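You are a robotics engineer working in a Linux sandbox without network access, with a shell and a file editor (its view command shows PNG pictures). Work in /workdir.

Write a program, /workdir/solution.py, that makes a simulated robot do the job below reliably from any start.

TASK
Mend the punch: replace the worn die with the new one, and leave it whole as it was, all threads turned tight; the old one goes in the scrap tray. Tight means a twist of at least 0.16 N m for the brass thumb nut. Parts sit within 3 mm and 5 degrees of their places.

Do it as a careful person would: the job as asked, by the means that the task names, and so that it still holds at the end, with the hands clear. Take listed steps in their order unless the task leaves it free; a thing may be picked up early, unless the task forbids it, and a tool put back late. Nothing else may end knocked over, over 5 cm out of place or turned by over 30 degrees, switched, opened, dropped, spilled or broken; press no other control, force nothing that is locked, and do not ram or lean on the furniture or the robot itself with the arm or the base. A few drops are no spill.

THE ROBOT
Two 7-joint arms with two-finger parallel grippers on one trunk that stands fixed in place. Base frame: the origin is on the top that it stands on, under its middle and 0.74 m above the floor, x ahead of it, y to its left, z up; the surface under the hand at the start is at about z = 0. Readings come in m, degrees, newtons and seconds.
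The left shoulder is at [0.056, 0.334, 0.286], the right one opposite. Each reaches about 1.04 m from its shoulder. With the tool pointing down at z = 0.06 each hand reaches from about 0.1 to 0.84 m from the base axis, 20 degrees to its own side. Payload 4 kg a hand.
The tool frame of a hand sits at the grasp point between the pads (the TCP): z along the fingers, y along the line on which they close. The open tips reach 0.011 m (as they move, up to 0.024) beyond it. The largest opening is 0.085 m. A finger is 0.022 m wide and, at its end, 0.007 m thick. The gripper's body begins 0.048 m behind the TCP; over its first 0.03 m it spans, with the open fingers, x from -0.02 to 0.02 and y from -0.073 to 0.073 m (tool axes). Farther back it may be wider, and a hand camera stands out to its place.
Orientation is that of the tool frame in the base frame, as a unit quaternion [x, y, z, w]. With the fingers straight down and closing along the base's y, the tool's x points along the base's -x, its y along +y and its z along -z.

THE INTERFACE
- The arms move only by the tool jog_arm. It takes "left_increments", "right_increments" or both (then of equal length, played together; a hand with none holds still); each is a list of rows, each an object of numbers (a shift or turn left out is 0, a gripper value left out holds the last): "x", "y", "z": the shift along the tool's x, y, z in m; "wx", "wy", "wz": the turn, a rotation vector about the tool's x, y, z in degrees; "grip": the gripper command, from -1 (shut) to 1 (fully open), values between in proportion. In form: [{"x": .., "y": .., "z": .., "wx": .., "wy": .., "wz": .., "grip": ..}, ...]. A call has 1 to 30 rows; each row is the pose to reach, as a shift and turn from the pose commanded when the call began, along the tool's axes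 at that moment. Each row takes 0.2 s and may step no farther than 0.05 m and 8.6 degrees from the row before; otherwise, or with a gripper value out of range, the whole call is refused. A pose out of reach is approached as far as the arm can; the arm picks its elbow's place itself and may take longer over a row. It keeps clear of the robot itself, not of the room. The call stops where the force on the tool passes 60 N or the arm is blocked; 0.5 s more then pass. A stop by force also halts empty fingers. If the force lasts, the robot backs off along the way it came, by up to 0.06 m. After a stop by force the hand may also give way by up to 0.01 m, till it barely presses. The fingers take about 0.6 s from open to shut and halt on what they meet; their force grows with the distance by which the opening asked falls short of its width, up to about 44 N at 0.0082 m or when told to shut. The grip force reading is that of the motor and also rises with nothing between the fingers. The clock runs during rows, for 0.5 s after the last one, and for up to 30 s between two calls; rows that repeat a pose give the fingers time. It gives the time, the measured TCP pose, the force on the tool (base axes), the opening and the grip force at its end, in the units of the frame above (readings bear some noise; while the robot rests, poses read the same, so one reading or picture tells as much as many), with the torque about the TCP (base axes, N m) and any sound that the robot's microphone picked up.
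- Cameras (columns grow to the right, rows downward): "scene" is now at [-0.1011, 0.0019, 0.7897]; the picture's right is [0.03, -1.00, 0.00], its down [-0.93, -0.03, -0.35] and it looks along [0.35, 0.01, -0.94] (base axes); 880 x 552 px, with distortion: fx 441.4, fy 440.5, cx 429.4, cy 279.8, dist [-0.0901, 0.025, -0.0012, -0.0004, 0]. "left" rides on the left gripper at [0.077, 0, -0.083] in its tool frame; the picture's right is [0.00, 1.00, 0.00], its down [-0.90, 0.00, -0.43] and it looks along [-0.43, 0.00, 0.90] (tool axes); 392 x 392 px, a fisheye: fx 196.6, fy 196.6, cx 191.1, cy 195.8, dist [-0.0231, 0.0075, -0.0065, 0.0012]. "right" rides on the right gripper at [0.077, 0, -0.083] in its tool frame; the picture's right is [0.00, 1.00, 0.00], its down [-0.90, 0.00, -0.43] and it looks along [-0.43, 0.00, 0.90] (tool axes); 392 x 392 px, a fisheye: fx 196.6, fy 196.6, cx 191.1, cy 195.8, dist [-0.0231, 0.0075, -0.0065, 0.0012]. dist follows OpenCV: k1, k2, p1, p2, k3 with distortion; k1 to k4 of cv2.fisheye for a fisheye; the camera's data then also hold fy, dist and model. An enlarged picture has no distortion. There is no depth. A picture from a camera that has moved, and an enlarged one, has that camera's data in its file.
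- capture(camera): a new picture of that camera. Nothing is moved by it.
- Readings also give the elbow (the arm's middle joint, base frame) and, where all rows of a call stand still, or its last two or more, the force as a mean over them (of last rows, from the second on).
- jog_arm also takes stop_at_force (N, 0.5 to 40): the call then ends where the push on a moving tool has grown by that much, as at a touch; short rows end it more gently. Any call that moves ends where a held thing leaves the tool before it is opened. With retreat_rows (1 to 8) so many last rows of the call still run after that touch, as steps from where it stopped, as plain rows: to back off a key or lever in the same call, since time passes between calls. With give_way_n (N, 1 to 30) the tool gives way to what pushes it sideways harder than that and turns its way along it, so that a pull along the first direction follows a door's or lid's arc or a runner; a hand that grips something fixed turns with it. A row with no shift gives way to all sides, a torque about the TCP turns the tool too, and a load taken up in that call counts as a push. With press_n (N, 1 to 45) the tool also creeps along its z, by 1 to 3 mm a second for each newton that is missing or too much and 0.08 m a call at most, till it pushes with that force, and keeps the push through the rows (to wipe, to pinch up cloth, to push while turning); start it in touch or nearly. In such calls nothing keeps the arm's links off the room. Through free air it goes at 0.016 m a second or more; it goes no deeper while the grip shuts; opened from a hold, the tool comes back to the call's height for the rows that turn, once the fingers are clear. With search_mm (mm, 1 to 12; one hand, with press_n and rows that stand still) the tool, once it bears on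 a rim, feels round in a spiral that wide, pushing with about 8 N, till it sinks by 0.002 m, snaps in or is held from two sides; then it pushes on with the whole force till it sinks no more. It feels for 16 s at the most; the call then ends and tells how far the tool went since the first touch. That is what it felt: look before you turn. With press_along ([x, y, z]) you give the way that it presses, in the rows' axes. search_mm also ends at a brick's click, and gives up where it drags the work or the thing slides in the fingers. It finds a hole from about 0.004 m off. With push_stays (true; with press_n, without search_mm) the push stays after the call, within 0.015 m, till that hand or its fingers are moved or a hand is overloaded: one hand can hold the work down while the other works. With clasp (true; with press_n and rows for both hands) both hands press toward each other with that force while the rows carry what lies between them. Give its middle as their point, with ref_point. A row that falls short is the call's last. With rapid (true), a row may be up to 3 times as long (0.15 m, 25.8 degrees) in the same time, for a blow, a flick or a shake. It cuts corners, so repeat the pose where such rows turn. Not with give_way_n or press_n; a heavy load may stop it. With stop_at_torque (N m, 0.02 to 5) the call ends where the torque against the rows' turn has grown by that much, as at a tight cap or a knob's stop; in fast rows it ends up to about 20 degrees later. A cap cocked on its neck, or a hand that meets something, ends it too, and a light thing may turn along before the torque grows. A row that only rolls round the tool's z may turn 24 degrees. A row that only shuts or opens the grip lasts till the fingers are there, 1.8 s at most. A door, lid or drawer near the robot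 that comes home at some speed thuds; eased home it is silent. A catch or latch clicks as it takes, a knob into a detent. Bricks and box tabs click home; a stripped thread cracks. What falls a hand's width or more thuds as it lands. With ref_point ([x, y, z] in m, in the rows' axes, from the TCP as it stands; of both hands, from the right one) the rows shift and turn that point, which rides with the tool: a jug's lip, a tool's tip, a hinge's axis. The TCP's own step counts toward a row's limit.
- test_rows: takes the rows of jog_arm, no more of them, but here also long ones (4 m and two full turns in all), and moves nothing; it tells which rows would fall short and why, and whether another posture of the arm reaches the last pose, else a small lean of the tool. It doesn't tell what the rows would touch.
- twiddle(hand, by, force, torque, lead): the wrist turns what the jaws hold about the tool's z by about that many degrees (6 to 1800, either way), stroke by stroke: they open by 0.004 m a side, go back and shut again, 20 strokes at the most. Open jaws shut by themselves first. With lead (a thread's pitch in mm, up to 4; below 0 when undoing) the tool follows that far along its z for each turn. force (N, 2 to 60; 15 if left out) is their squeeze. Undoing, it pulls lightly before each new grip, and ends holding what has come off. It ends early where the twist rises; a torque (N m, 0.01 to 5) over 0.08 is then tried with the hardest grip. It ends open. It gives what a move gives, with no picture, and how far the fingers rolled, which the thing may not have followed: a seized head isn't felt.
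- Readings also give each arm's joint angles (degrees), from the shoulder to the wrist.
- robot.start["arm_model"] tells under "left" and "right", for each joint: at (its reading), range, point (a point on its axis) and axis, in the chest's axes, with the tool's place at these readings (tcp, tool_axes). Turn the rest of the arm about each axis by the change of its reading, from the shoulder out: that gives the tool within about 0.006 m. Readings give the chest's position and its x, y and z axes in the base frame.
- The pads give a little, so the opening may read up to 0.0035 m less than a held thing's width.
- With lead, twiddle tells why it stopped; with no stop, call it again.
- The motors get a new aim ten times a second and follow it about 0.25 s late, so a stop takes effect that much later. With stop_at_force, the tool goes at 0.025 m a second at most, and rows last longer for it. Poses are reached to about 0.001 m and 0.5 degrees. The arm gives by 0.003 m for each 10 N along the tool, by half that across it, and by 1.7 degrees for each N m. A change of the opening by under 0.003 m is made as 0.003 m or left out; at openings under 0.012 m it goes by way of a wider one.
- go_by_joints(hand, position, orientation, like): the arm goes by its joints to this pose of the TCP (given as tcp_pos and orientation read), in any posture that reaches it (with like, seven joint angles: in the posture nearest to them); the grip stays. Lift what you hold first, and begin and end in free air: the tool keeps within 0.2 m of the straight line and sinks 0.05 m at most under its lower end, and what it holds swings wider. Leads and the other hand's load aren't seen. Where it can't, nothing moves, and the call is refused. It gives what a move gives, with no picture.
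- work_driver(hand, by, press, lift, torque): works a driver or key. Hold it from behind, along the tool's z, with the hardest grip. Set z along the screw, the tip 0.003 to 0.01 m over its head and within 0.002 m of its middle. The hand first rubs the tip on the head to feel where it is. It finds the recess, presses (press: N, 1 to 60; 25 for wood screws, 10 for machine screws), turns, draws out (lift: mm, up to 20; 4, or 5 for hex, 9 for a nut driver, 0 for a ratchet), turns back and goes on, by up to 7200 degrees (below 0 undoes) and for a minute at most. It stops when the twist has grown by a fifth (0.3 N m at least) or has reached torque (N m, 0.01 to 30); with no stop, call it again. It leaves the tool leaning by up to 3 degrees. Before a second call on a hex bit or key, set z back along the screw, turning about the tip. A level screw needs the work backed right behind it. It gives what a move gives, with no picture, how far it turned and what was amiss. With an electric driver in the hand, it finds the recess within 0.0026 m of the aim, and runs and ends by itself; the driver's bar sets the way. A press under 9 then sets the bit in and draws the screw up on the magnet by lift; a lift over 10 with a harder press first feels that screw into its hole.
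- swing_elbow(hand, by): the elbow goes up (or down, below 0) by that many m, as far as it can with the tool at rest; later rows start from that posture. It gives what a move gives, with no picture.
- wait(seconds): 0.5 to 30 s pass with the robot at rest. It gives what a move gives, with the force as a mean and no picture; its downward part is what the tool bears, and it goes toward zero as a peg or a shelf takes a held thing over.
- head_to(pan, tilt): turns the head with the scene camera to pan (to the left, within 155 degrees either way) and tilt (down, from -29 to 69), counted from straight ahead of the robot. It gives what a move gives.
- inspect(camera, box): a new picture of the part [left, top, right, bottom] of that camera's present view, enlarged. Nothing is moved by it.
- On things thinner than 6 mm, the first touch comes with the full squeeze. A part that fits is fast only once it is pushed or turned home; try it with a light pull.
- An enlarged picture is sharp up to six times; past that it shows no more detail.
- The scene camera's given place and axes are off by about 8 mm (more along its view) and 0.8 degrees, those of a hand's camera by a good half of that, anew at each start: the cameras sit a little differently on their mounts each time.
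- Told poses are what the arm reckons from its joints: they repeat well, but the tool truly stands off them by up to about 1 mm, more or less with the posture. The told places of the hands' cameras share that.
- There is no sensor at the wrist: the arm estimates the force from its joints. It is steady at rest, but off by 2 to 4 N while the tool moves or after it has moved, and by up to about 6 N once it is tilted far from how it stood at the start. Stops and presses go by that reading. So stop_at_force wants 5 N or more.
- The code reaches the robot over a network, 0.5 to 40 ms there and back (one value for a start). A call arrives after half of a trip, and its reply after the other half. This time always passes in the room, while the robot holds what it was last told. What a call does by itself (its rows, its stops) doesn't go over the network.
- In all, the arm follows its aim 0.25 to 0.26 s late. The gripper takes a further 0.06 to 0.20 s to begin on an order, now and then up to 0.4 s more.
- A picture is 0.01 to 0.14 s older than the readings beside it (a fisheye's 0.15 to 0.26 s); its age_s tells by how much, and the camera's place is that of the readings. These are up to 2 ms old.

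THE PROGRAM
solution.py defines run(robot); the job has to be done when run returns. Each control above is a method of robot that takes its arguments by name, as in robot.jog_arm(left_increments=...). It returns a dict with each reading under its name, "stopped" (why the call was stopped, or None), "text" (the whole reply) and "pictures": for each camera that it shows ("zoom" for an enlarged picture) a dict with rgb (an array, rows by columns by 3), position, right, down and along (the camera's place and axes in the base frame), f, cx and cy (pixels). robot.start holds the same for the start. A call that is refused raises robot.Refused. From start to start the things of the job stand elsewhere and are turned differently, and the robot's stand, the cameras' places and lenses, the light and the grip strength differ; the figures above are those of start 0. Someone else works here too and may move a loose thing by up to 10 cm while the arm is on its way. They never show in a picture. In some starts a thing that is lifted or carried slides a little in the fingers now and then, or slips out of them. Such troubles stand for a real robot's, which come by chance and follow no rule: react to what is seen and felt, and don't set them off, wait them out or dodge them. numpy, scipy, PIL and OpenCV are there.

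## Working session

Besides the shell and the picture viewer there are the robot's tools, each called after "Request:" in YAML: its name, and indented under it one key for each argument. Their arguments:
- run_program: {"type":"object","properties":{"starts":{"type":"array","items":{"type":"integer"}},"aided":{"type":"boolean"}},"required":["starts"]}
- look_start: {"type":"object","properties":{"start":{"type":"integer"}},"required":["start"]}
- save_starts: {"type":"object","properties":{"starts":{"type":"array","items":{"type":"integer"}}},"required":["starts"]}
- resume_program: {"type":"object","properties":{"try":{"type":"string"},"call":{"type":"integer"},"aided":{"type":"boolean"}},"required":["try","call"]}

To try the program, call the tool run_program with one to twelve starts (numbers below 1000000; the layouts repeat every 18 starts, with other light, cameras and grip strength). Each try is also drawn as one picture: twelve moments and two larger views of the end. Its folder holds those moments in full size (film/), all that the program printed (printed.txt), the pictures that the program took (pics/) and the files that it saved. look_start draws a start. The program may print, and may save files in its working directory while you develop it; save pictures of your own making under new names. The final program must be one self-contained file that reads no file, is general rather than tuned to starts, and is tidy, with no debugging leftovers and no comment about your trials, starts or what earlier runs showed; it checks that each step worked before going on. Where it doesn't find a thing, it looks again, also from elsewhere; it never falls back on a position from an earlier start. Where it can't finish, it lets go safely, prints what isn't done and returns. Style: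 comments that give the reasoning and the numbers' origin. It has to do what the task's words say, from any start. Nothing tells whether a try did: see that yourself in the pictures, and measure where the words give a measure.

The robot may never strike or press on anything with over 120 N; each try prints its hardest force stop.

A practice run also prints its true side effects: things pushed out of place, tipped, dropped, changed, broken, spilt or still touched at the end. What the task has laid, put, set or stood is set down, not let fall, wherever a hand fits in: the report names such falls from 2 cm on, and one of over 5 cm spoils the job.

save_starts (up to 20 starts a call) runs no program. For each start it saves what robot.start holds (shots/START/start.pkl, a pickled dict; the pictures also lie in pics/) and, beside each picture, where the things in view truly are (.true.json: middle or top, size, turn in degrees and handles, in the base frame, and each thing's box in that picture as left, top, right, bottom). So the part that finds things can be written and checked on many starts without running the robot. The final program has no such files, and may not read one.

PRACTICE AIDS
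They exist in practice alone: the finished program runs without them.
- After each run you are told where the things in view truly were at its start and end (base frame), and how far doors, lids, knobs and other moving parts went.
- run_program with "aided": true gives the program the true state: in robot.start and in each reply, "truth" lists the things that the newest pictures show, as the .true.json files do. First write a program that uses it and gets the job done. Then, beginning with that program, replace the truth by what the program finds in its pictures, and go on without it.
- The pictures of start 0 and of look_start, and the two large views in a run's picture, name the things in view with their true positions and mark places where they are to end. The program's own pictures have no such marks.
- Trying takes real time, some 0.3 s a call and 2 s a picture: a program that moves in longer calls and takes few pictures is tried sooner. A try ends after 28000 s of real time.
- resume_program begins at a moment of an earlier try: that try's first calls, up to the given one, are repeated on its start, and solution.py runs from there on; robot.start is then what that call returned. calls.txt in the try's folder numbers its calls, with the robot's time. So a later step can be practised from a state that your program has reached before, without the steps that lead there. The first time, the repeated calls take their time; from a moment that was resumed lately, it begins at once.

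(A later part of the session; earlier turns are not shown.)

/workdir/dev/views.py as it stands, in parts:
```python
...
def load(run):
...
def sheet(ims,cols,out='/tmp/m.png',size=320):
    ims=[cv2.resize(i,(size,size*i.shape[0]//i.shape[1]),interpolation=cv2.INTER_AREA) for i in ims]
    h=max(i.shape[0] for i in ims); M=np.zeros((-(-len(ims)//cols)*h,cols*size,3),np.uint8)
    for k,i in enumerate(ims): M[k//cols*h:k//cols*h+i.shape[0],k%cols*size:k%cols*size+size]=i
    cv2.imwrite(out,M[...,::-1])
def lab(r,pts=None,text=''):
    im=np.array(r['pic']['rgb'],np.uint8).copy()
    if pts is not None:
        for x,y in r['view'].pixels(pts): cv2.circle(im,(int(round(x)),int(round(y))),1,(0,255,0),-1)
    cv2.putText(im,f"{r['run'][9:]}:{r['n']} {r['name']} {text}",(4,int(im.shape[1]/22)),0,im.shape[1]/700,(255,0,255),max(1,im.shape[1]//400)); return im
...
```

Request:
run_program:
  starts: [25,33,35,14,16,28,18,26,19,22,27,29]
  aided: true

```text
start 25: the program ran to its end; ended at 1204 s after 626 calls; force stops 0; side effects: none; picture: runs/018_start25/film.png
truly, at the start (base frame, m): new die middle [0.213, 0.085, 0.01], turned 53.0 degrees; yellow stripper plate middle [0.123, 0.089, 0.042], turned -80.0 degrees; red urethane spring middle [0.113, 0.146, 0.063], turned -80.0 degrees; red urethane spring middle [0.133, 0.032, 0.063], turned -80.0 degrees; punch holder plate middle [0.123, 0.089, 0.082], turned -80.0 degrees; brass thumb nut middle [0.113, 0.146, 0.104], turned -80.0 degrees; brass thumb nut middle [0.133, 0.032, 0.104], turned -80.0 degrees; scrap tray top [0.231, -0.187, 0.005], turned -80.0 degrees; leaflet middle [0.424, 0.084, 0.133], turned -92.0 degrees
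truly, at the end (base frame, m): new die middle [0.123, 0.089, 0.026], turned 57.0 degrees; yellow stripper plate middle [0.123, 0.089, 0.042], turned -80.0 degrees; red urethane spring middle [0.113, 0.146, 0.063], turned -26.0 degrees; punch holder plate middle [0.123, 0.089, 0.082], turned -80.0 degrees; brass thumb nut middle [0.113, 0.146, 0.104], turned -80.0 degrees; brass thumb nut middle [0.133, 0.032, 0.104], turned -127.0 degrees; worn die middle [0.231, -0.188, 0.015], turned -55.0 degrees; scrap tray top [0.231, -0.187, 0.005], turned -80.0 degrees; safety goggles middle [0.371, 0.659, 0.037], turned -95.0 degrees
77: STAGED right nut tilt 0.0 [0.24 0.04 0.06]
82: the right nut is not in the fingers; trying again
110: the right nut is not where it was; trying again
213: STAGED left spring tilt 45.0 [0.14 0.14 0.17]
218: the left spring is not in the fingers; trying again
281: STAGED worn die tilt 25.0 [ 0.18 -0.13  0.14]
286: the worn die is not in the fingers; trying again
321: the new die is not where it was; trying again
351: STAGED new die tilt 0.0 [0.23 0.16 0.07]
356: the new die is not in the fingers; trying again
374: the new die is not where it was; trying again
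END sim 1204 calls 564 cpu 99

start 33: the program ran to its end; ended at 1441 s after 672 calls; force stops 0; side effects: none; picture: runs/018_start33/film.png
truly, at the start (base frame, m): new die middle [0.254, -0.423, 0.01], turned -47.0 degrees; yellow stripper plate middle [0.199, -0.26, 0.042], turned -78.0 degrees; red urethane spring middle [0.187, -0.204, 0.063], turned -78.0 degrees; red urethane spring middle [0.211, -0.317, 0.063], turned -78.0 degrees; punch holder plate middle [0.199, -0.26, 0.082], turned -78.0 degrees; brass thumb nut middle [0.187, -0.204, 0.104], turned -78.0 degrees; brass thumb nut middle [0.211, -0.317, 0.104], turned -78.0 degrees; worn die middle [0.199, -0.26, 0.026], turned -78.0 degrees; scrap tray top [0.166, -0.559, 0.005], turned 17.0 degrees; leaflet middle [0.421, -0.234, 0.133], turned -88.0 degrees; red scrap tray middle [0.166, -0.559, 0.016], turned 17.0 degrees
truly, at the end (base frame, m): yellow stripper plate middle [0.199, -0.261, 0.042], turned -78.0 degrees; red urethane spring middle [0.187, -0.203, 0.063], turned -82.0 degrees; red urethane spring middle [0.211, -0.317, 0.063], turned -82.0 degrees; punch holder plate middle [0.199, -0.261, 0.082], turned -78.0 degrees; brass thumb nut middle [0.187, -0.204, 0.103], turned -131.0 degrees; brass thumb nut middle [0.211, -0.317, 0.104], turned 102.0 degrees; worn die middle [0.165, -0.56, 0.015], turned 149.0 degrees; red scrap tray middle [0.166, -0.559, 0.016], turned 17.0 degrees
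184: the stripper plate is not in the fingers; trying again
257: the worn die is not in the fingers; trying again
300: STAGED new die tilt 0.0 [ 0.23 -0.19  0.13]
305: the new die is not in the fingers; trying again
412: STAGED left nut tilt 55.0 [ 0.23 -0.14  0.09]
417: the left nut is not in the fingers; trying again
476: the left nut is not in its seat; trying again
END sim 1441 calls 610 cpu 92

start 35: the program ran to its end; ended at 547 s after 290 calls; force stops 0; side effects: none; picture: runs/018_start35/film.png
truly, at the start (base frame, m): new die middle [0.124, -0.031, 0.01], turned -89.0 degrees; yellow stripper plate middle [0.21, -0.157, 0.042], turned -75.0 degrees; red urethane spring middle [0.195, -0.1, 0.063], turned -75.0 degrees; red urethane spring middle [0.224, -0.213, 0.063], turned -75.0 degrees; punch holder plate middle [0.21, -0.157, 0.082], turned -75.0 degrees; brass thumb nut middle [0.195, -0.1, 0.104], turned -75.0 degrees; brass thumb nut middle [0.224, -0.213, 0.104], turned -75.0 degrees; scrap tray top [0.271, -0.379, 0.005], turned 102.0 degrees; leaflet middle [0.412, 0.008, 0.133], turned -70.0 degrees; red scrap tray middle [0.271, -0.379, 0.016], turned 102.0 degrees; ear defenders middle [0.655, -0.599, 0.041], turned -65.0 degrees
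truly, at the end (base frame, m): new die middle [0.124, -0.031, 0.01], turned -89.0 degrees; yellow stripper plate middle [0.135, -0.183, 0.005], turned -80.0 degrees; red urethane spring middle [0.254, 0.0, 0.016], turned 109.0 degrees; red urethane spring middle [0.326, -0.198, 0.016], turned -135.0 degrees; punch holder plate middle [0.218, 0.126, 0.049], turned -74.0 degrees; brass thumb nut middle [0.164, 0.017, 0.009], turned -38.0 degrees; brass thumb nut middle [0.362, -0.271, 0.009], turned -38.0 degrees; worn die middle [0.21, -0.157, 0.026], turned -75.0 degrees; scrap tray top [0.271, -0.379, 0.005], turned 102.0 degrees
164: STAGED left spring tilt 0.0 [ 0.24 -0.04  0.07]
169: the left spring is not in the fingers; trying again
205: STAGED stripper plate tilt 15.0 [ 0.17 -0.16  0.15]
210: the stripper plate is not in the fingers; trying again
224: there is no way to carry the stripper plate; trying again
227: there is no way to carry the stripper plate; trying again
229: there is no way to carry the stripper plate; trying again
231: there is no way to carry the stripper plate; trying again
233: there is no way to carry the stripper plate; trying again
235: there is no way to carry the stripper plate; trying again
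237: there is no way to carry the stripper plate; trying again
239: there is no way to carry the stripper plate; trying again
241: there is no way to carry the stripper plate; trying again
243: there is no way to carry the stripper plate; trying again
245: there is no way to carry the stripper plate; trying again
245: Stopped: the stripper plate could not be moved.
245: Not done: stripper plate to the bench; worn die to the scrap tray; new die to the punch; stripper plate to the punch; left spring to the punch; right spring to the punch; holder plate to the punch; left nut to the punch; right nut to the punch
END sim 547 calls 245 cpu 53

start 14: the program ran to its end; ended at 471 s after 249 calls; force stops 0; side effects: none; picture: runs/018_start14/film.png
truly, at the start (base frame, m): new die middle [0.166, -0.002, 0.01], turned -94.0 degrees; yellow stripper plate middle [0.134, 0.142, 0.042], turned -82.0 degrees; red urethane spring middle [0.126, 0.2, 0.063], turned -82.0 degrees; red urethane spring middle [0.142, 0.085, 0.063], turned -82.0 degrees; punch holder plate middle [0.134, 0.142, 0.082], turned -82.0 degrees; brass thumb nut middle [0.126, 0.2, 0.104], turned -82.0 degrees; brass thumb nut middle [0.142, 0.085, 0.104], turned -82.0 degrees; worn die middle [0.134, 0.142, 0.026], turned -82.0 degrees; scrap tray top [0.233, -0.137, 0.005], turned -82.0 degrees; leaflet middle [0.407, 0.124, 0.133], turned -95.0 degrees; safety goggles middle [0.401, 0.703, 0.037], turned -97.0 degrees; red scrap tray middle [0.233, -0.137, 0.016], turned -82.0 degrees
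truly, at the end (base frame, m): new die middle [0.166, -0.002, 0.01], turned -94.0 degrees; yellow stripper plate middle [0.135, 0.142, 0.042], turned -82.0 degrees; red urethane spring middle [0.195, 0.197, 0.015], turned -178.0 degrees; red urethane spring middle [0.381, -0.199, 0.016], turned -157.0 degrees; punch holder plate middle [0.177, 0.419, 0.049], turned -83.0 degrees; brass thumb nut middle [0.238, 0.18, 0.009], turned -127.0 degrees; brass thumb nut middle [0.237, 0.27, 0.009], turned -19.0 degrees; worn die middle [0.134, 0.142, 0.026], turned -82.0 degrees; scrap tray top [0.233, -0.137, 0.005], turned -82.0 degrees; safety goggles middle [0.401, 0.703, 0.037], turned -97.0 degrees
4: the right hand was stopped on its way; looking again
167: STAGED left spring tilt 0.0 [0.2  0.17 0.08]
172: the left spring is not in the fingers; trying again
187: there is no way to carry the left spring; trying again
190: there is no way to carry the left spring; trying again
192: there is no way to carry the left spring; trying again
194: there is no way to carry the left spring; trying again
196: there is no way to carry the left spring; trying again
198: there is no way to carry the left spring; trying again
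200: there is no way to carry the left spring; trying again
202: there is no way to carry the left spring; trying again
204: there is no way to carry the left spring; trying again
206: there is no way to carry the left spring; trying again
208: there is no way to carry the left spring; trying again
208: Stopped: the left spring could not be moved.
208: Not done: left spring to the bench; stripper plate to the bench; worn die to the scrap tray; new die to the punch; stripper plate to the punch; left spring to the punch; right spring to the punch; holder plate to the punch; left nut to the punch; right nut to the punch
END sim 471 calls 208 cpu 32

start 16: the program ran to its end; ended at 461 s after 241 calls; force stops 0; side effects: none; picture: runs/018_start16/film.png
truly, at the start (base frame, m): new die middle [0.234, 0.022, 0.01], turned -123.0 degrees; yellow stripper plate middle [0.18, 0.158, 0.042], turned -89.0 degrees; red urethane spring middle [0.179, 0.216, 0.063], turned -89.0 degrees; red urethane spring middle [0.182, 0.1, 0.063], turned -89.0 degrees; punch holder plate middle [0.18, 0.158, 0.082], turned -89.0 degrees; brass thumb nut middle [0.179, 0.216, 0.104], turned -89.0 degrees; brass thumb nut middle [0.182, 0.1, 0.104], turned -89.0 degrees; scrap tray top [0.248, -0.13, 0.005], turned -89.0 degrees; red scrap tray middle [0.248, -0.13, 0.016], turned -89.0 degrees; leaflet middle [0.443, 0.266, 0.133], turned -77.0 degrees; safety goggles middle [0.507, 0.687, 0.037], turned -104.0 degrees
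truly, at the end (base frame, m): new die middle [0.234, 0.022, 0.01], turned -123.0 degrees; yellow stripper plate middle [0.181, 0.158, 0.042], turned -89.0 degrees; red urethane spring middle [0.271, 0.279, 0.015], turned -46.0 degrees; red urethane spring middle [0.362, -0.036, 0.016], turned -164.0 degrees; punch holder plate middle [0.253, 0.43, 0.049], turned -90.0 degrees; brass thumb nut middle [0.255, 0.307, 0.009], turned 29.0 degrees; brass thumb nut middle [0.308, 0.072, 0.009], turned -17.0 degrees; worn die middle [0.18, 0.158, 0.026], turned -89.0 degrees; scrap tray top [0.248, -0.13, 0.005], turned -89.0 degrees
161: STAGED left spring tilt 25.0 [0.24 0.25 0.08]
166: the left spring is not in the fingers; trying again
180: there is no way to carry the left spring; trying again
183: there is no way to carry the left spring; trying again
185: there is no way to carry the left spring; trying again
187: there is no way to carry the left spring; trying again
189: there is no way to carry the left spring; trying again
191: there is no way to carry the left spring; trying again
193: there is no way to carry the left spring; trying again
195: there is no way to carry the left spring; trying again
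197: there is no way to carry the left spring; trying again
199: there is no way to carry the left spring; trying again
201: there is no way to carry the left spring; trying again
201: Stopped: the left spring could not be moved.
201: Not done: left spring to the bench; stripper plate to the bench; worn die to the scrap tray; new die to the punch; stripper plate to the punch; left spring to the punch; right spring to the punch; holder plate to the punch; left nut to the punch; right nut to the punch
END sim 461 calls 201 cpu 30

start 28: the program ran to its end; ended at 1015 s after 412 calls; force stops 0; side effects: none; picture: runs/018_start28/film.png
truly, at the start (base frame, m): new die middle [0.126, -0.069, 0.01], turned 58.0 degrees; yellow stripper plate middle [0.139, 0.119, 0.042], turned -77.0 degrees; red urethane spring middle [0.153, 0.063, 0.063], turned -77.0 degrees; punch holder plate middle [0.139, 0.119, 0.082], turned -77.0 degrees; brass thumb nut middle [0.126, 0.176, 0.104], turned -77.0 degrees; brass thumb nut middle [0.153, 0.063, 0.104], turned -77.0 degrees; scrap tray top [0.265, -0.149, 0.005], turned -77.0 degrees; leaflet middle [0.395, 0.109, 0.133], turned -77.0 degrees; red scrap tray middle [0.265, -0.149, 0.016], turned -77.0 degrees; ear defenders middle [0.575, -0.333, 0.041], turned -67.0 degrees
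truly, at the end (base frame, m): new die middle [0.126, -0.069, 0.01], turned 58.0 degrees; yellow stripper plate middle [0.14, 0.119, 0.042], turned -77.0 degrees; red urethane spring middle [0.126, 0.176, 0.063], turned -77.0 degrees; red urethane spring middle [0.153, 0.063, 0.063], turned -77.0 degrees; punch holder plate middle [0.271, 0.416, 0.027], turned -59.0 degrees; brass thumb nut middle [0.417, -0.198, 0.009], turned -63.0 degrees; brass thumb nut middle [0.236, -0.017, 0.009], turned -145.0 degrees; scrap tray top [0.265, -0.149, 0.005], turned -77.0 degrees; safety goggles middle [0.35, 0.704, 0.037], turned -92.0 degrees
129: STAGED left nut tilt 45.0 [0.13 0.18 0.17]
134: the left nut is not in the fingers; trying again
172: STAGED holder plate tilt 14.999999999999996 [0.21 0.34 0.12]
177: the holder plate is not in the fingers; trying again
310: there is no way to carry the holder plate; trying again
312: there is no way to carry the holder plate; trying again
314: there is no way to carry the holder plate; trying again
316: there is no way to carry the holder plate; trying again
318: there is no way to carry the holder plate; trying again
320: there is no way to carry the holder plate; trying again
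322: there is no way to carry the holder plate; trying again
324: there is no way to carry the holder plate; trying again
326: there is no way to carry the holder plate; trying again
328: there is no way to carry the holder plate; trying again
330: there is no way to carry the holder plate; trying again
330: Stopped: the holder plate could not be moved.
330: Not done: holder plate to the rest; right spring to the bench; left spring to the bench; stripper plate to the bench; worn die to the scrap tray; new die to the punch; stripper plate to the punch; left spring to the punch; right spring to the punch; holder plate to the punch; left nut to the punch; right nut to the punch
END sim 1015 calls 331 cpu 346

start 18: the program ran to its end; ended at 601 s after 320 calls; force stops 0; side effects: none; picture: runs/018_start18/film.png
truly, at the start (base frame, m): new die middle [0.045, -0.131, 0.01], turned -87.0 degrees; yellow stripper plate middle [0.143, 0.107, 0.042], turned -88.0 degrees; red urethane spring middle [0.141, 0.165, 0.063], turned -88.0 degrees; red urethane spring middle [0.145, 0.049, 0.063], turned -88.0 degrees; punch holder plate middle [0.143, 0.107, 0.082], turned -88.0 degrees; brass thumb nut middle [0.141, 0.165, 0.104], turned -88.0 degrees; brass thumb nut middle [0.145, 0.049, 0.104], turned -88.0 degrees; scrap tray top [0.214, -0.18, 0.005], turned -88.0 degrees; leaflet middle [0.397, 0.177, 0.133], turned -94.0 degrees; red scrap tray middle [0.214, -0.18, 0.016], turned -88.0 degrees; safety goggles middle [0.462, 0.64, 0.037], turned -103.0 degrees
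truly, at the end (base frame, m): new die middle [0.046, -0.139, 0.016], turned -173.0 degrees; yellow stripper plate middle [0.434, -0.181, 0.005], turned -90.0 degrees; red urethane spring middle [0.345, -0.234, 0.016], turned 157.0 degrees; red urethane spring middle [0.2, -0.055, 0.016], turned -58.0 degrees; punch holder plate middle [0.211, 0.382, 0.049], turned -87.0 degrees; brass thumb nut middle [0.219, 0.251, 0.009], turned -17.0 degrees; brass thumb nut middle [0.344, -0.144, 0.009], turned -50.0 degrees; worn die middle [0.21, -0.183, 0.015], turned -147.0 degrees; scrap tray top [0.214, -0.18, 0.005], turned -88.0 degrees; safety goggles middle [0.462, 0.64, 0.037], turned -103.0 degrees
163: STAGED left spring tilt 0.0 [0.23 0.08 0.07]
168: the left spring is not in the fingers; trying again
235: the new die is not in the fingers; trying again
251: there is no way to carry the new die; trying again
254: there is no way to carry the new die; trying again
256: there is no way to carry the new die; trying again
258: there is no way to carry the new die; trying again
260: there is no way to carry the new die; trying again
262: there is no way to carry the new die; trying again
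264: there is no way to carry the new die; trying again
266: there is no way to carry the new die; trying again
268: there is no way to carry the new die; trying again
270: there is no way to carry the new die; trying again
272: there is no way to carry the new die; trying again
272: Stopped: the new die could not be moved.
272: Not done: new die to the punch; stripper plate to the punch; left spring to the punch; right spring to the punch; holder plate to the punch; left nut to the punch; right nut to the punch
END sim 601 calls 272 cpu 40

start 26: the program ran to its end; ended at 517 s after 276 calls; force stops 0; side effects: die ring worn was dropped, not set down; picture: runs/018_start26/film.png
truly, at the start (base frame, m): new die middle [0.259, 0.018, 0.01], turned -8.0 degrees; yellow stripper plate middle [0.17, 0.096, 0.042], turned -87.0 degrees; red urethane spring middle [0.168, 0.153, 0.063], turned -87.0 degrees; red urethane spring middle [0.173, 0.038, 0.063], turned -87.0 degrees; punch holder plate middle [0.17, 0.096, 0.082], turned -87.0 degrees; brass thumb nut middle [0.168, 0.153, 0.104], turned -87.0 degrees; brass thumb nut middle [0.173, 0.038, 0.104], turned -87.0 degrees; worn die middle [0.17, 0.096, 0.026], turned -87.0 degrees; scrap tray top [0.245, -0.191, 0.005], turned -87.0 degrees; leaflet middle [0.46, 0.107, 0.133], turned -76.0 degrees; safety goggles middle [0.483, 0.632, 0.037], turned -102.0 degrees; red scrap tray middle [0.245, -0.191, 0.016], turned -87.0 degrees
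truly, at the end (base frame, m): new die middle [0.259, 0.018, 0.01], turned -8.0 degrees; yellow stripper plate middle [0.38, -0.288, 0.005], turned -150.0 degrees; red urethane spring middle [0.38, -0.198, 0.016], turned -162.0 degrees; red urethane spring middle [0.291, 0.09, 0.016], turned -102.0 degrees; punch holder plate middle [0.236, 0.371, 0.049], turned -87.0 degrees; brass thumb nut middle [0.255, 0.234, 0.009], turned -19.0 degrees; brass thumb nut middle [0.308, -0.054, 0.009], turned -2.0 degrees; worn die middle [0.215, -0.105, 0.01], turned -140.0 degrees; scrap tray top [0.245, -0.191, 0.005], turned -87.0 degrees
192: STAGED worn die tilt 0.0 [ 0.21 -0.12  0.12]
197: the worn die is not in the fingers; trying again
211: there is no way to carry the worn die; trying again
215: there is no way to carry the worn die; trying again
217: there is no way to carry the worn die; trying again
219: there is no way to carry the worn die; trying again
221: there is no way to carry the worn die; trying again
223: there is no way to carry the worn die; trying again
225: there is no way to carry the worn die; trying again
227: there is no way to carry the worn die; trying again
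229: there is no way to carry the worn die; trying again
231: there is no way to carry the worn die; trying again
233: there is no way to carry the worn die; trying again
233: Stopped: the worn die could not be moved.
233: Not done: worn die to the scrap tray; new die to the punch; stripper plate to the punch; left spring to the punch; right spring to the punch; holder plate to the punch; left nut to the punch; right nut to the punch
END sim 517 calls 233 cpu 39

start 19: the program ran to its end; ended at 1208 s after 601 calls; force stops 0; side effects: none; picture: runs/018_start19/film.png
truly, at the start (base frame, m): new die middle [0.025, -0.155, 0.01], turned -45.0 degrees; yellow stripper plate middle [0.156, -0.022, 0.042], turned -91.0 degrees; red urethane spring middle [0.155, -0.08, 0.063], turned -91.0 degrees; punch holder plate middle [0.156, -0.022, 0.082], turned -91.0 degrees; brass thumb nut middle [0.158, 0.036, 0.104], turned -91.0 degrees; brass thumb nut middle [0.155, -0.08, 0.104], turned -91.0 degrees; worn die middle [0.156, -0.022, 0.026], turned -91.0 degrees; scrap tray top [0.21, -0.313, 0.005], turned -91.0 degrees; leaflet middle [0.459, 0.034, 0.133], turned -98.0 degrees; ear defenders middle [0.465, -0.569, 0.041], turned -81.0 degrees
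truly, at the end (base frame, m): yellow stripper plate middle [0.157, -0.022, 0.042], turned -91.0 degrees; punch holder plate middle [0.156, -0.022, 0.082], turned -91.0 degrees; brass thumb nut middle [0.158, 0.036, 0.104], turned -101.0 degrees; brass thumb nut middle [0.272, 0.09, 0.009], turned -17.0 degrees; worn die middle [0.21, -0.315, 0.015], turned 105.0 degrees; scrap tray top [0.21, -0.313, 0.005], turned -91.0 degrees; safety goggles middle [0.507, 0.491, 0.037], turned -106.0 degrees; ear defenders middle [0.465, -0.569, 0.041], turned -81.0 degrees
118: STAGED left nut tilt 45.0 [0.24 0.09 0.08]
123: the left nut is not in the fingers; trying again
218: STAGED worn die tilt 0.0 [ 0.26 -0.15  0.08]
223: the worn die is not in the fingers; trying again
404: the left nut does not get tight; trying again
423: the left nut is not where it was; trying again
460: the left nut is not in the fingers; trying again
483: the left nut is not in the fingers; trying again
506: the left nut is not in the fingers; trying again
520: there is no way to carry the left nut; trying again
524: there is no way to carry the left nut; trying again
526: there is no way to carry the left nut; trying again
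528: there is no way to carry the left nut; trying again
530: there is no way to carry the left nut; trying again
532: there is no way to carry the left nut; trying again
534: there is no way to carry the left nut; trying again
534: Stopped: the left nut could not be moved.
534: Not done: left nut to the punch; right nut to the punch
END sim 1208 calls 534 cpu 109

start 22: the program ran to its end; ended at 676 s after 426 calls; force stops 0; side effects: none; picture: runs/018_start22/film.png
truly, at the start (base frame, m): new die middle [0.229, 0.124, 0.01], turned -142.0 degrees; yellow stripper plate middle [0.119, 0.108, 0.042], turned -83.0 degrees; red urethane spring middle [0.112, 0.166, 0.063], turned -83.0 degrees; red urethane spring middle [0.126, 0.05, 0.063], turned -83.0 degrees; punch holder plate middle [0.119, 0.108, 0.082], turned -83.0 degrees; brass thumb nut middle [0.112, 0.166, 0.104], turned -83.0 degrees; brass thumb nut middle [0.126, 0.05, 0.104], turned -83.0 degrees; scrap tray top [0.216, -0.172, 0.005], turned -83.0 degrees; leaflet middle [0.378, 0.264, 0.133], turned -74.0 degrees; red scrap tray middle [0.216, -0.172, 0.016], turned -83.0 degrees; safety goggles middle [0.39, 0.667, 0.037], turned -98.0 degrees
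truly, at the end (base frame, m): new die middle [0.324, -0.106, 0.01], turned -167.0 degrees; yellow stripper plate middle [0.119, 0.108, 0.042], turned -83.0 degrees; red urethane spring middle [0.112, 0.166, 0.063], turned -83.0 degrees; red urethane spring middle [0.126, 0.05, 0.063], turned -83.0 degrees; punch holder plate middle [0.119, 0.108, 0.082], turned -83.0 degrees; brass thumb nut middle [0.112, 0.166, 0.104], turned -83.0 degrees; brass thumb nut middle [0.246, 0.039, 0.015], turned -165.0 degrees; scrap tray top [0.216, -0.172, 0.005], turned -83.0 degrees; safety goggles middle [0.39, 0.667, 0.037], turned -98.0 degrees
73: STAGED right nut tilt 25.0 [0.24 0.06 0.08]
78: the right nut is not in the fingers; trying again
120: the right nut is not where it was; trying again
149: the right nut is not where it was; trying again
170: the right nut is not where it was; trying again
191: the right nut is not where it was; trying again
213: the right nut is not where it was; trying again
240: the right nut is not in the fingers; trying again
261: the right nut is not where it was; trying again
286: the right nut is not in the fingers; trying again
306: the right nut is not where it was; trying again
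328: the right nut is not where it was; trying again
328: Stopped: the right nut could not be moved.
328: Not done: right nut to the bench; left nut to the bench; holder plate to the rest; right spring to the bench; left spring to the bench; stripper plate to the bench; worn die to the scrap tray; new die to the punch; stripper plate to the punch; left spring to the punch; right spring to the punch; holder plate to the punch; left nut to the punch; right nut to the punch
END sim 676 calls 330 cpu 144

start 27: the program ran to its end; ended at 759 s after 308 calls; force stops 0; side effects: none; picture: runs/018_start27/film.png
truly, at the start (base frame, m): new die middle [0.267, -0.028, 0.01], turned 15.0 degrees; yellow stripper plate middle [0.174, 0.097, 0.042], turned -84.0 degrees; red urethane spring middle [0.168, 0.155, 0.063], turned -84.0 degrees; red urethane spring middle [0.181, 0.04, 0.063], turned -84.0 degrees; punch holder plate middle [0.174, 0.097, 0.082], turned -84.0 degrees; brass thumb nut middle [0.168, 0.155, 0.104], turned -84.0 degrees; brass thumb nut middle [0.181, 0.04, 0.104], turned -84.0 degrees; scrap tray top [0.266, -0.184, 0.005], turned -84.0 degrees; leaflet middle [0.466, 0.148, 0.133], turned -82.0 degrees; red scrap tray middle [0.266, -0.184, 0.016], turned -84.0 degrees
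truly, at the end (base frame, m): new die middle [0.267, -0.028, 0.01], turned 15.0 degrees; yellow stripper plate middle [0.174, 0.097, 0.042], turned -84.0 degrees; red urethane spring middle [0.167, 0.155, 0.063], turned -84.0 degrees; red urethane spring middle [0.18, 0.04, 0.063], turned -84.0 degrees; punch holder plate middle [0.304, 0.383, 0.027], turned -79.0 degrees; brass thumb nut middle [0.272, 0.234, 0.009], turned -20.0 degrees; brass thumb nut middle [0.308, 0.053, 0.009], turned -17.0 degrees; worn die middle [0.174, 0.097, 0.026], turned -84.0 degrees; scrap tray top [0.266, -0.184, 0.005], turned -84.0 degrees; safety goggles middle [0.454, 0.652, 0.037], turned -99.0 degrees
133: STAGED holder plate tilt 15.000000000000002 [0.26 0.34 0.14]
138: the holder plate is not in the fingers; trying again
228: there is no way to carry the holder plate; trying again
230: there is no way to carry the holder plate; trying again
232: there is no way to carry the holder plate; trying again
234: there is no way to carry the holder plate; trying again
236: there is no way to carry the holder plate; trying again
238: there is no way to carry the holder plate; trying again
240: there is no way to carry the holder plate; trying again
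242: there is no way to carry the holder plate; trying again
244: there is no way to carry the holder plate; trying again
246: there is no way to carry the holder plate; trying again
248: there is no way to carry the holder plate; trying again
248: Stopped: the holder plate could not be moved.
248: Not done: holder plate to the rest; right spring to the bench; left spring to the bench; stripper plate to the bench; worn die to the scrap tray; new die to the punch; stripper plate to the punch; left spring to the punch; right spring to the punch; holder plate to the punch; left nut to the punch; right nut to the punch
END sim 759 calls 249 cpu 246

start 29: the program ran to its end; ended at 1093 s after 546 calls; force stops 0; side effects: none; picture: runs/018_start29/film.png
truly, at the start (base frame, m): new die middle [0.054, 0.091, 0.01], turned 138.0 degrees; yellow stripper plate middle [0.199, 0.124, 0.042], turned -95.0 degrees; red urethane spring middle [0.203, 0.182, 0.063], turned -95.0 degrees; red urethane spring middle [0.194, 0.066, 0.063], turned -95.0 degrees; punch holder plate middle [0.199, 0.124, 0.082], turned -95.0 degrees; brass thumb nut middle [0.203, 0.182, 0.104], turned -95.0 degrees; brass thumb nut middle [0.194, 0.066, 0.104], turned -95.0 degrees; scrap tray top [0.236, -0.17, 0.005], turned -95.0 degrees; leaflet middle [0.442, 0.011, 0.133], turned -97.0 degrees; safety goggles middle [0.579, 0.616, 0.037], turned -110.0 degrees; red scrap tray middle [0.236, -0.17, 0.016], turned -95.0 degrees
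truly, at the end (base frame, m): new die middle [0.199, 0.125, 0.026], turned -169.0 degrees; yellow stripper plate middle [0.199, 0.124, 0.042], turned -95.0 degrees; red urethane spring middle [0.203, 0.182, 0.063], turned -102.0 degrees; red urethane spring middle [0.194, 0.067, 0.063], turned -95.0 degrees; punch holder plate middle [0.374, 0.135, 0.024], turned -95.0 degrees; brass thumb nut middle [0.308, 0.253, 0.009], turned 103.0 degrees; brass thumb nut middle [0.255, -0.035, 0.009], turned 164.0 degrees; worn die middle [0.236, -0.172, 0.015], turned -131.0 degrees; scrap tray top [0.236, -0.17, 0.005], turned -95.0 degrees
73: STAGED right nut tilt 0.0 [ 0.25 -0.03  0.07]
78: the right nut is not in the fingers; trying again
138: STAGED left nut tilt 0.0 [0.29 0.22 0.07]
143: the left nut is not in the fingers; trying again
165: the fingers did not close on the left nut; trying again
276: the new die is not in the fingers; trying again
367: STAGED holder plate tilt 14.999999999999998 [0.22 0.13 0.16]
372: the holder plate is not in the fingers; trying again
446: there is no way to carry the holder plate; trying again
448: there is no way to carry the holder plate; trying again
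450: there is no way to carry the holder plate; trying again
452: there is no way to carry the holder plate; trying again
454: there is no way to carry the holder plate; trying again
456: there is no way to carry the holder plate; trying again
458: there is no way to carry the holder plate; trying again
460: there is no way to carry the holder plate; trying again
462: there is no way to carry the holder plate; trying again
464: there is no way to carry the holder plate; trying again
466: there is no way to carry the holder plate; trying again
466: Stopped: the holder plate could not be moved.
466: Not done: holder plate to the punch; left nut to the punch; right nut to the punch
END sim 1093 calls 467 cpu 280
```

```bash
cd /workdir; cat dev/state.py dev/views.py; for s in 14 16 35 28 18 26 27 29; do echo "== $s"; grep EXAMINED runs/018_start$s/log.txt | tail -4 | cut -c1-200; done
```

```text
"""rebuild the room of a run at call n from its log"""
import sys,re
sys.path.insert(0,'/workdir/dev')
from views import *
import mock
def state(run,n):
    m=mock.Mock(int(run.split('start')[1])%18); job=Job(m); room=job.room
    lines=[l for l in open(f'/workdir/runs/{run}/log.txt') if l[:4].strip().isdigit() and int(l[:4])<=n]
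    R=eval(next(l for l in lines if ' ROOM ' in l).split('ROOM')[1])
    K={nm:k for nm,k,u in STACK}|{'punch':BASE,'leaflet':LEAFLET,'scrap tray':TRAY,'new die':NEW_DIE,'rest':REST}
    T={nm:room.note(Thing(nm,K[nm],np.array(f),y)) for nm,f,y in R if nm in K}
    room.base,room.rest,room.tray=T['punch'],T['rest'],T['scrap tray']
    room.seats={T[nm]:replace(T[nm]) for nm,k,u in STACK}; room.seats[T['new die']]=room.seats[T['worn die']]
    scene=[r for r in load(run) if r['pic']['rgb'].shape[1]==880 and r['n']<=n][-1]['view']; room.chart(scene,room.base)
    after=False; main=None
    for l in lines:
        after|=' ROOM ' in l
        if '> calibrate' in l and not main: main=job.rig.arms['right' in l]
        g=re.search(r'find_by_\w+ pic \d+ (.*) scores .* at \[(.*?)\].*dyaw (\S+)',l)
        if g and after and g[1] in T: T[g[1]].foot=np.array(g[2].split(),float)
        g=re.search(r'> choose_leg (\w+ \w+)',l)
        if g: cur=g[1]
        g=re.search(r'LEG.*put \[(.*?)\]',l)
        if g and 'plate' in cur: T[cur].yaw=float(g[1].split()[3])
        g=re.search(r'\. \w+ ([lr]) .* p \[(.*?)\] y(\S+) l(\S+) w(\S+)',l)
        if g:
            h='left' if g[1]=='l' else 'right'; p=np.r_[np.array(g[2].split(),float),float(g[3]),float(g[4])]; m.f[h]=(p[:3],tool_axes(p)); m.w[h]=float(g[5])
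    job.rig.call('wait',seconds=1)
    for a in job.rig.arms: a.forget_aim(); a.parked=a is not main
    job.planner=Planner(job.pilot,main)
    return job,T,scene
def show(job,out='/tmp/m.png',marks=()):
    room=job.room; g=room.grid; P=g.points()
    im=np.dstack([np.clip(room.room_around/0.06,0,1)*150+(room.room_around>0)*100]*3).astype(np.uint8); im[room.to_clutter==0]=(0,0,120)
    for t in room.things:
        if t.kind is not WALL: im[np.abs(t.beside(t.kind.body,P))<0.002]=(0,200,0)
    for p in marks: c=g.cell(p).astype(int); im[c[0],c[1]]=(255,0,0)
    c=g.cell(room.base.foot).astype(int); im=im[max(c[0]-110,0):c[0]+170,max(c[1]-220,0):c[1]+220]
    cv2.imwrite(out,cv2.resize(im[::-1,::-1],None,fx=2,fy=2,interpolation=cv2.INTER_NEAREST))
import sys,pickle,glob
sys.path.insert(0,'/workdir/dev')
import core
from core import *
np.set_printoptions(precision=4,suppress=True,linewidth=200)
def load(run):
    f=open(f'/workdir/runs/{run}/views.pkl','rb')
    while True:
        try: r=pickle.load(f)
        except EOFError: return
        v=View(r['pic'],r['spheres']); v.eye,v.axes,v.grey=r['eye'],r['axes'],r['grey']
        r['view']=v; r['n']=r['pic'].get('n'); r['run']=run
        r['thing']=Thing(r['name'],getattr(core,r['kind']),r['foot'],r['yaw'],r.get('tilt',0),r.get('roll',0)) if r['kind'] and hasattr(core,r['kind']) else None
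        yield r
def sheet(ims,cols,out='/tmp/m.png',size=320):
    ims=[cv2.resize(i,(size,size*i.shape[0]//i.shape[1]),interpolation=cv2.INTER_AREA) for i in ims]
    h=max(i.shape[0] for i in ims); M=np.zeros((-(-len(ims)//cols)*h,cols*size,3),np.uint8)
    for k,i in enumerate(ims): M[k//cols*h:k//cols*h+i.shape[0],k%cols*size:k%cols*size+size]=i
    cv2.imwrite(out,M[...,::-1])
def lab(r,pts=None,text=''):
    im=np.array(r['pic']['rgb'],np.uint8).copy()
    if pts is not None:
        for x,y in r['view'].pixels(pts): cv2.circle(im,(int(round(x)),int(round(y))),1,(0,255,0),-1)
    cv2.putText(im,f"{r['run'][9:]}:{r['n']} {r['name']} {text}",(4,int(im.shape[1]/22)),0,im.shape[1]/700,(255,0,255),max(1,im.shape[1]//400)); return im
if __name__=='__main__':
    ns=set(map(int,sys.argv[3:])); ims={}
    for r in load(sys.argv[1]):
        if r['n'] in ns: ims[r['n']]=lab(r)
    sheet(list(ims.values()),min(len(ims),1300//int(sys.argv[2])),size=int(sys.argv[2]))
== 14
  39   81.6     EXAMINED [ 0.1656 -0.0021  0.01  ] ypr -65 0 0 miss mm [-0.4 -0.1] top 0.0 tilt 0/0
 187  425.6      EXAMINED [0.1942 0.1977 0.0153] ypr 179 40 86 miss mm [-0.8  0.7] top 0.1 tilt 87/90
== 16
  38   78.6     EXAMINED [0.2342 0.0229 0.01  ] ypr -79 0 0 miss mm [0.2 0.9] top 0.0 tilt 0/0
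 180  417.7      EXAMINED [0.2715 0.2792 0.0161] ypr 134 -1 89 miss mm [0.5 0.2] top 1.3 tilt 89/90
== 35
  40   83.5     EXAMINED [ 0.124  -0.0316  0.01  ] ypr -58 0 0 miss mm [ 0.  -0.6] top 0.0 tilt 0/0
 183  421.7      EXAMINED [ 0.2452 -0.0425  0.016 ] ypr -60 0 0 miss mm [0.2 0.5] top 0.0 tilt 0/0
 224  503.0      EXAMINED [ 0.1345 -0.183   0.005 ] ypr -80 0 0 miss mm [-0.5  0. ] top 0.0 tilt 0/0 yaw -0.1
== 28
 252  733.9      EXAMINED no miss mm [-104.7 -114.6] top 76.1 tilt 90/118 yaw -17.8
 263  763.1      EXAMINED no miss mm [ 2.8 10.9] top -33.6 tilt 88/118 yaw -6.7
 275  806.3      EXAMINED no miss mm [ 1.  11.6] top -1.0 tilt 91/118 yaw 18.3
 310  971.6      EXAMINED [0.2689 0.4197 0.0216] ypr -59 0 64 miss mm [-2.1  3.7] top -20.4 tilt 64/118 yaw 0.0
== 18
  40   91.4     EXAMINED [ 0.0445 -0.1301  0.01  ] ypr -60 0 0 miss mm [-0.5  0.9] top 0.0 tilt 0/0
 182  431.4      EXAMINED [0.2258 0.0487 0.016 ] ypr -46 0 0 miss mm [-0.2  0.7] top 0.0 tilt 0/0
 251  555.5      EXAMINED [ 0.0466 -0.1383  0.0176] ypr 8 -1 86 miss mm [0.6 0.7] top 1.1 tilt 86/90
== 26
  38   80.7     EXAMINED [0.2594 0.0192 0.01  ] ypr -82 0 0 miss mm [0.4 1.2] top 0.0 tilt 0/0
 211  465.4      EXAMINED [ 0.2144 -0.1048  0.01  ] ypr -174 0 0 miss mm [-0.6  0.2] top 0.0 tilt 0/180
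== 27
 196  594.7      EXAMINED no miss mm [-128.5 -282.4] top 44.5 tilt 11/118 yaw -5.9
 215  672.0      EXAMINED no miss mm [-123.6 -287.3] top 66.8 tilt 13/118 yaw -7.3
 217  677.1      EXAMINED no miss mm [-60.  -66.3] top 71.2 tilt 92/118 yaw -3.8
 228  714.5      EXAMINED [0.3032 0.3893 0.0242] ypr -78 -3 63 miss mm [2.7 6.3] top -13.5 tilt 63/118 yaw 1.1
== 29
 405  880.9      EXAMINED no miss mm [-12.5  -1.9] top 0.8 tilt 36/90 yaw -2.6
 407  884.5      EXAMINED no miss mm [-173.4   25.2] top -0.4 tilt 3/90 yaw 1.3
 438 1022.8      EXAMINED no miss mm [-182.9  -18.9] top 60.0 tilt 1/90 yaw 0.6
 446 1049.1      EXAMINED [0.3688 0.1395 0.0231] ypr -95 0 90 miss mm [-0.4  4.5] top -0.9 tilt 90/90 yaw 0.3
```

```bash
cd /workdir; cat > /tmp/v.py <<'E'
import sys; sys.path.insert(0,'/workdir/dev')
from views import *
ims=[]
for s,ns in [(14,None),(16,None),(35,None),(28,None),(18,None),(26,None),(27,None),(29,None)]:
    rs=[r for r in load(f'018_start{s}') if r['f']=='find_fallen']
    wide=[r for r in rs if r['pic'].get('model')=='fisheye'][-1]
    ims+=[lab(wide),lab(rs[-1])]
sheet(ims,4,size=390)
E
OMP_NUM_THREADS=1 python3 /tmp/v.py
```

```text
(no output)
```

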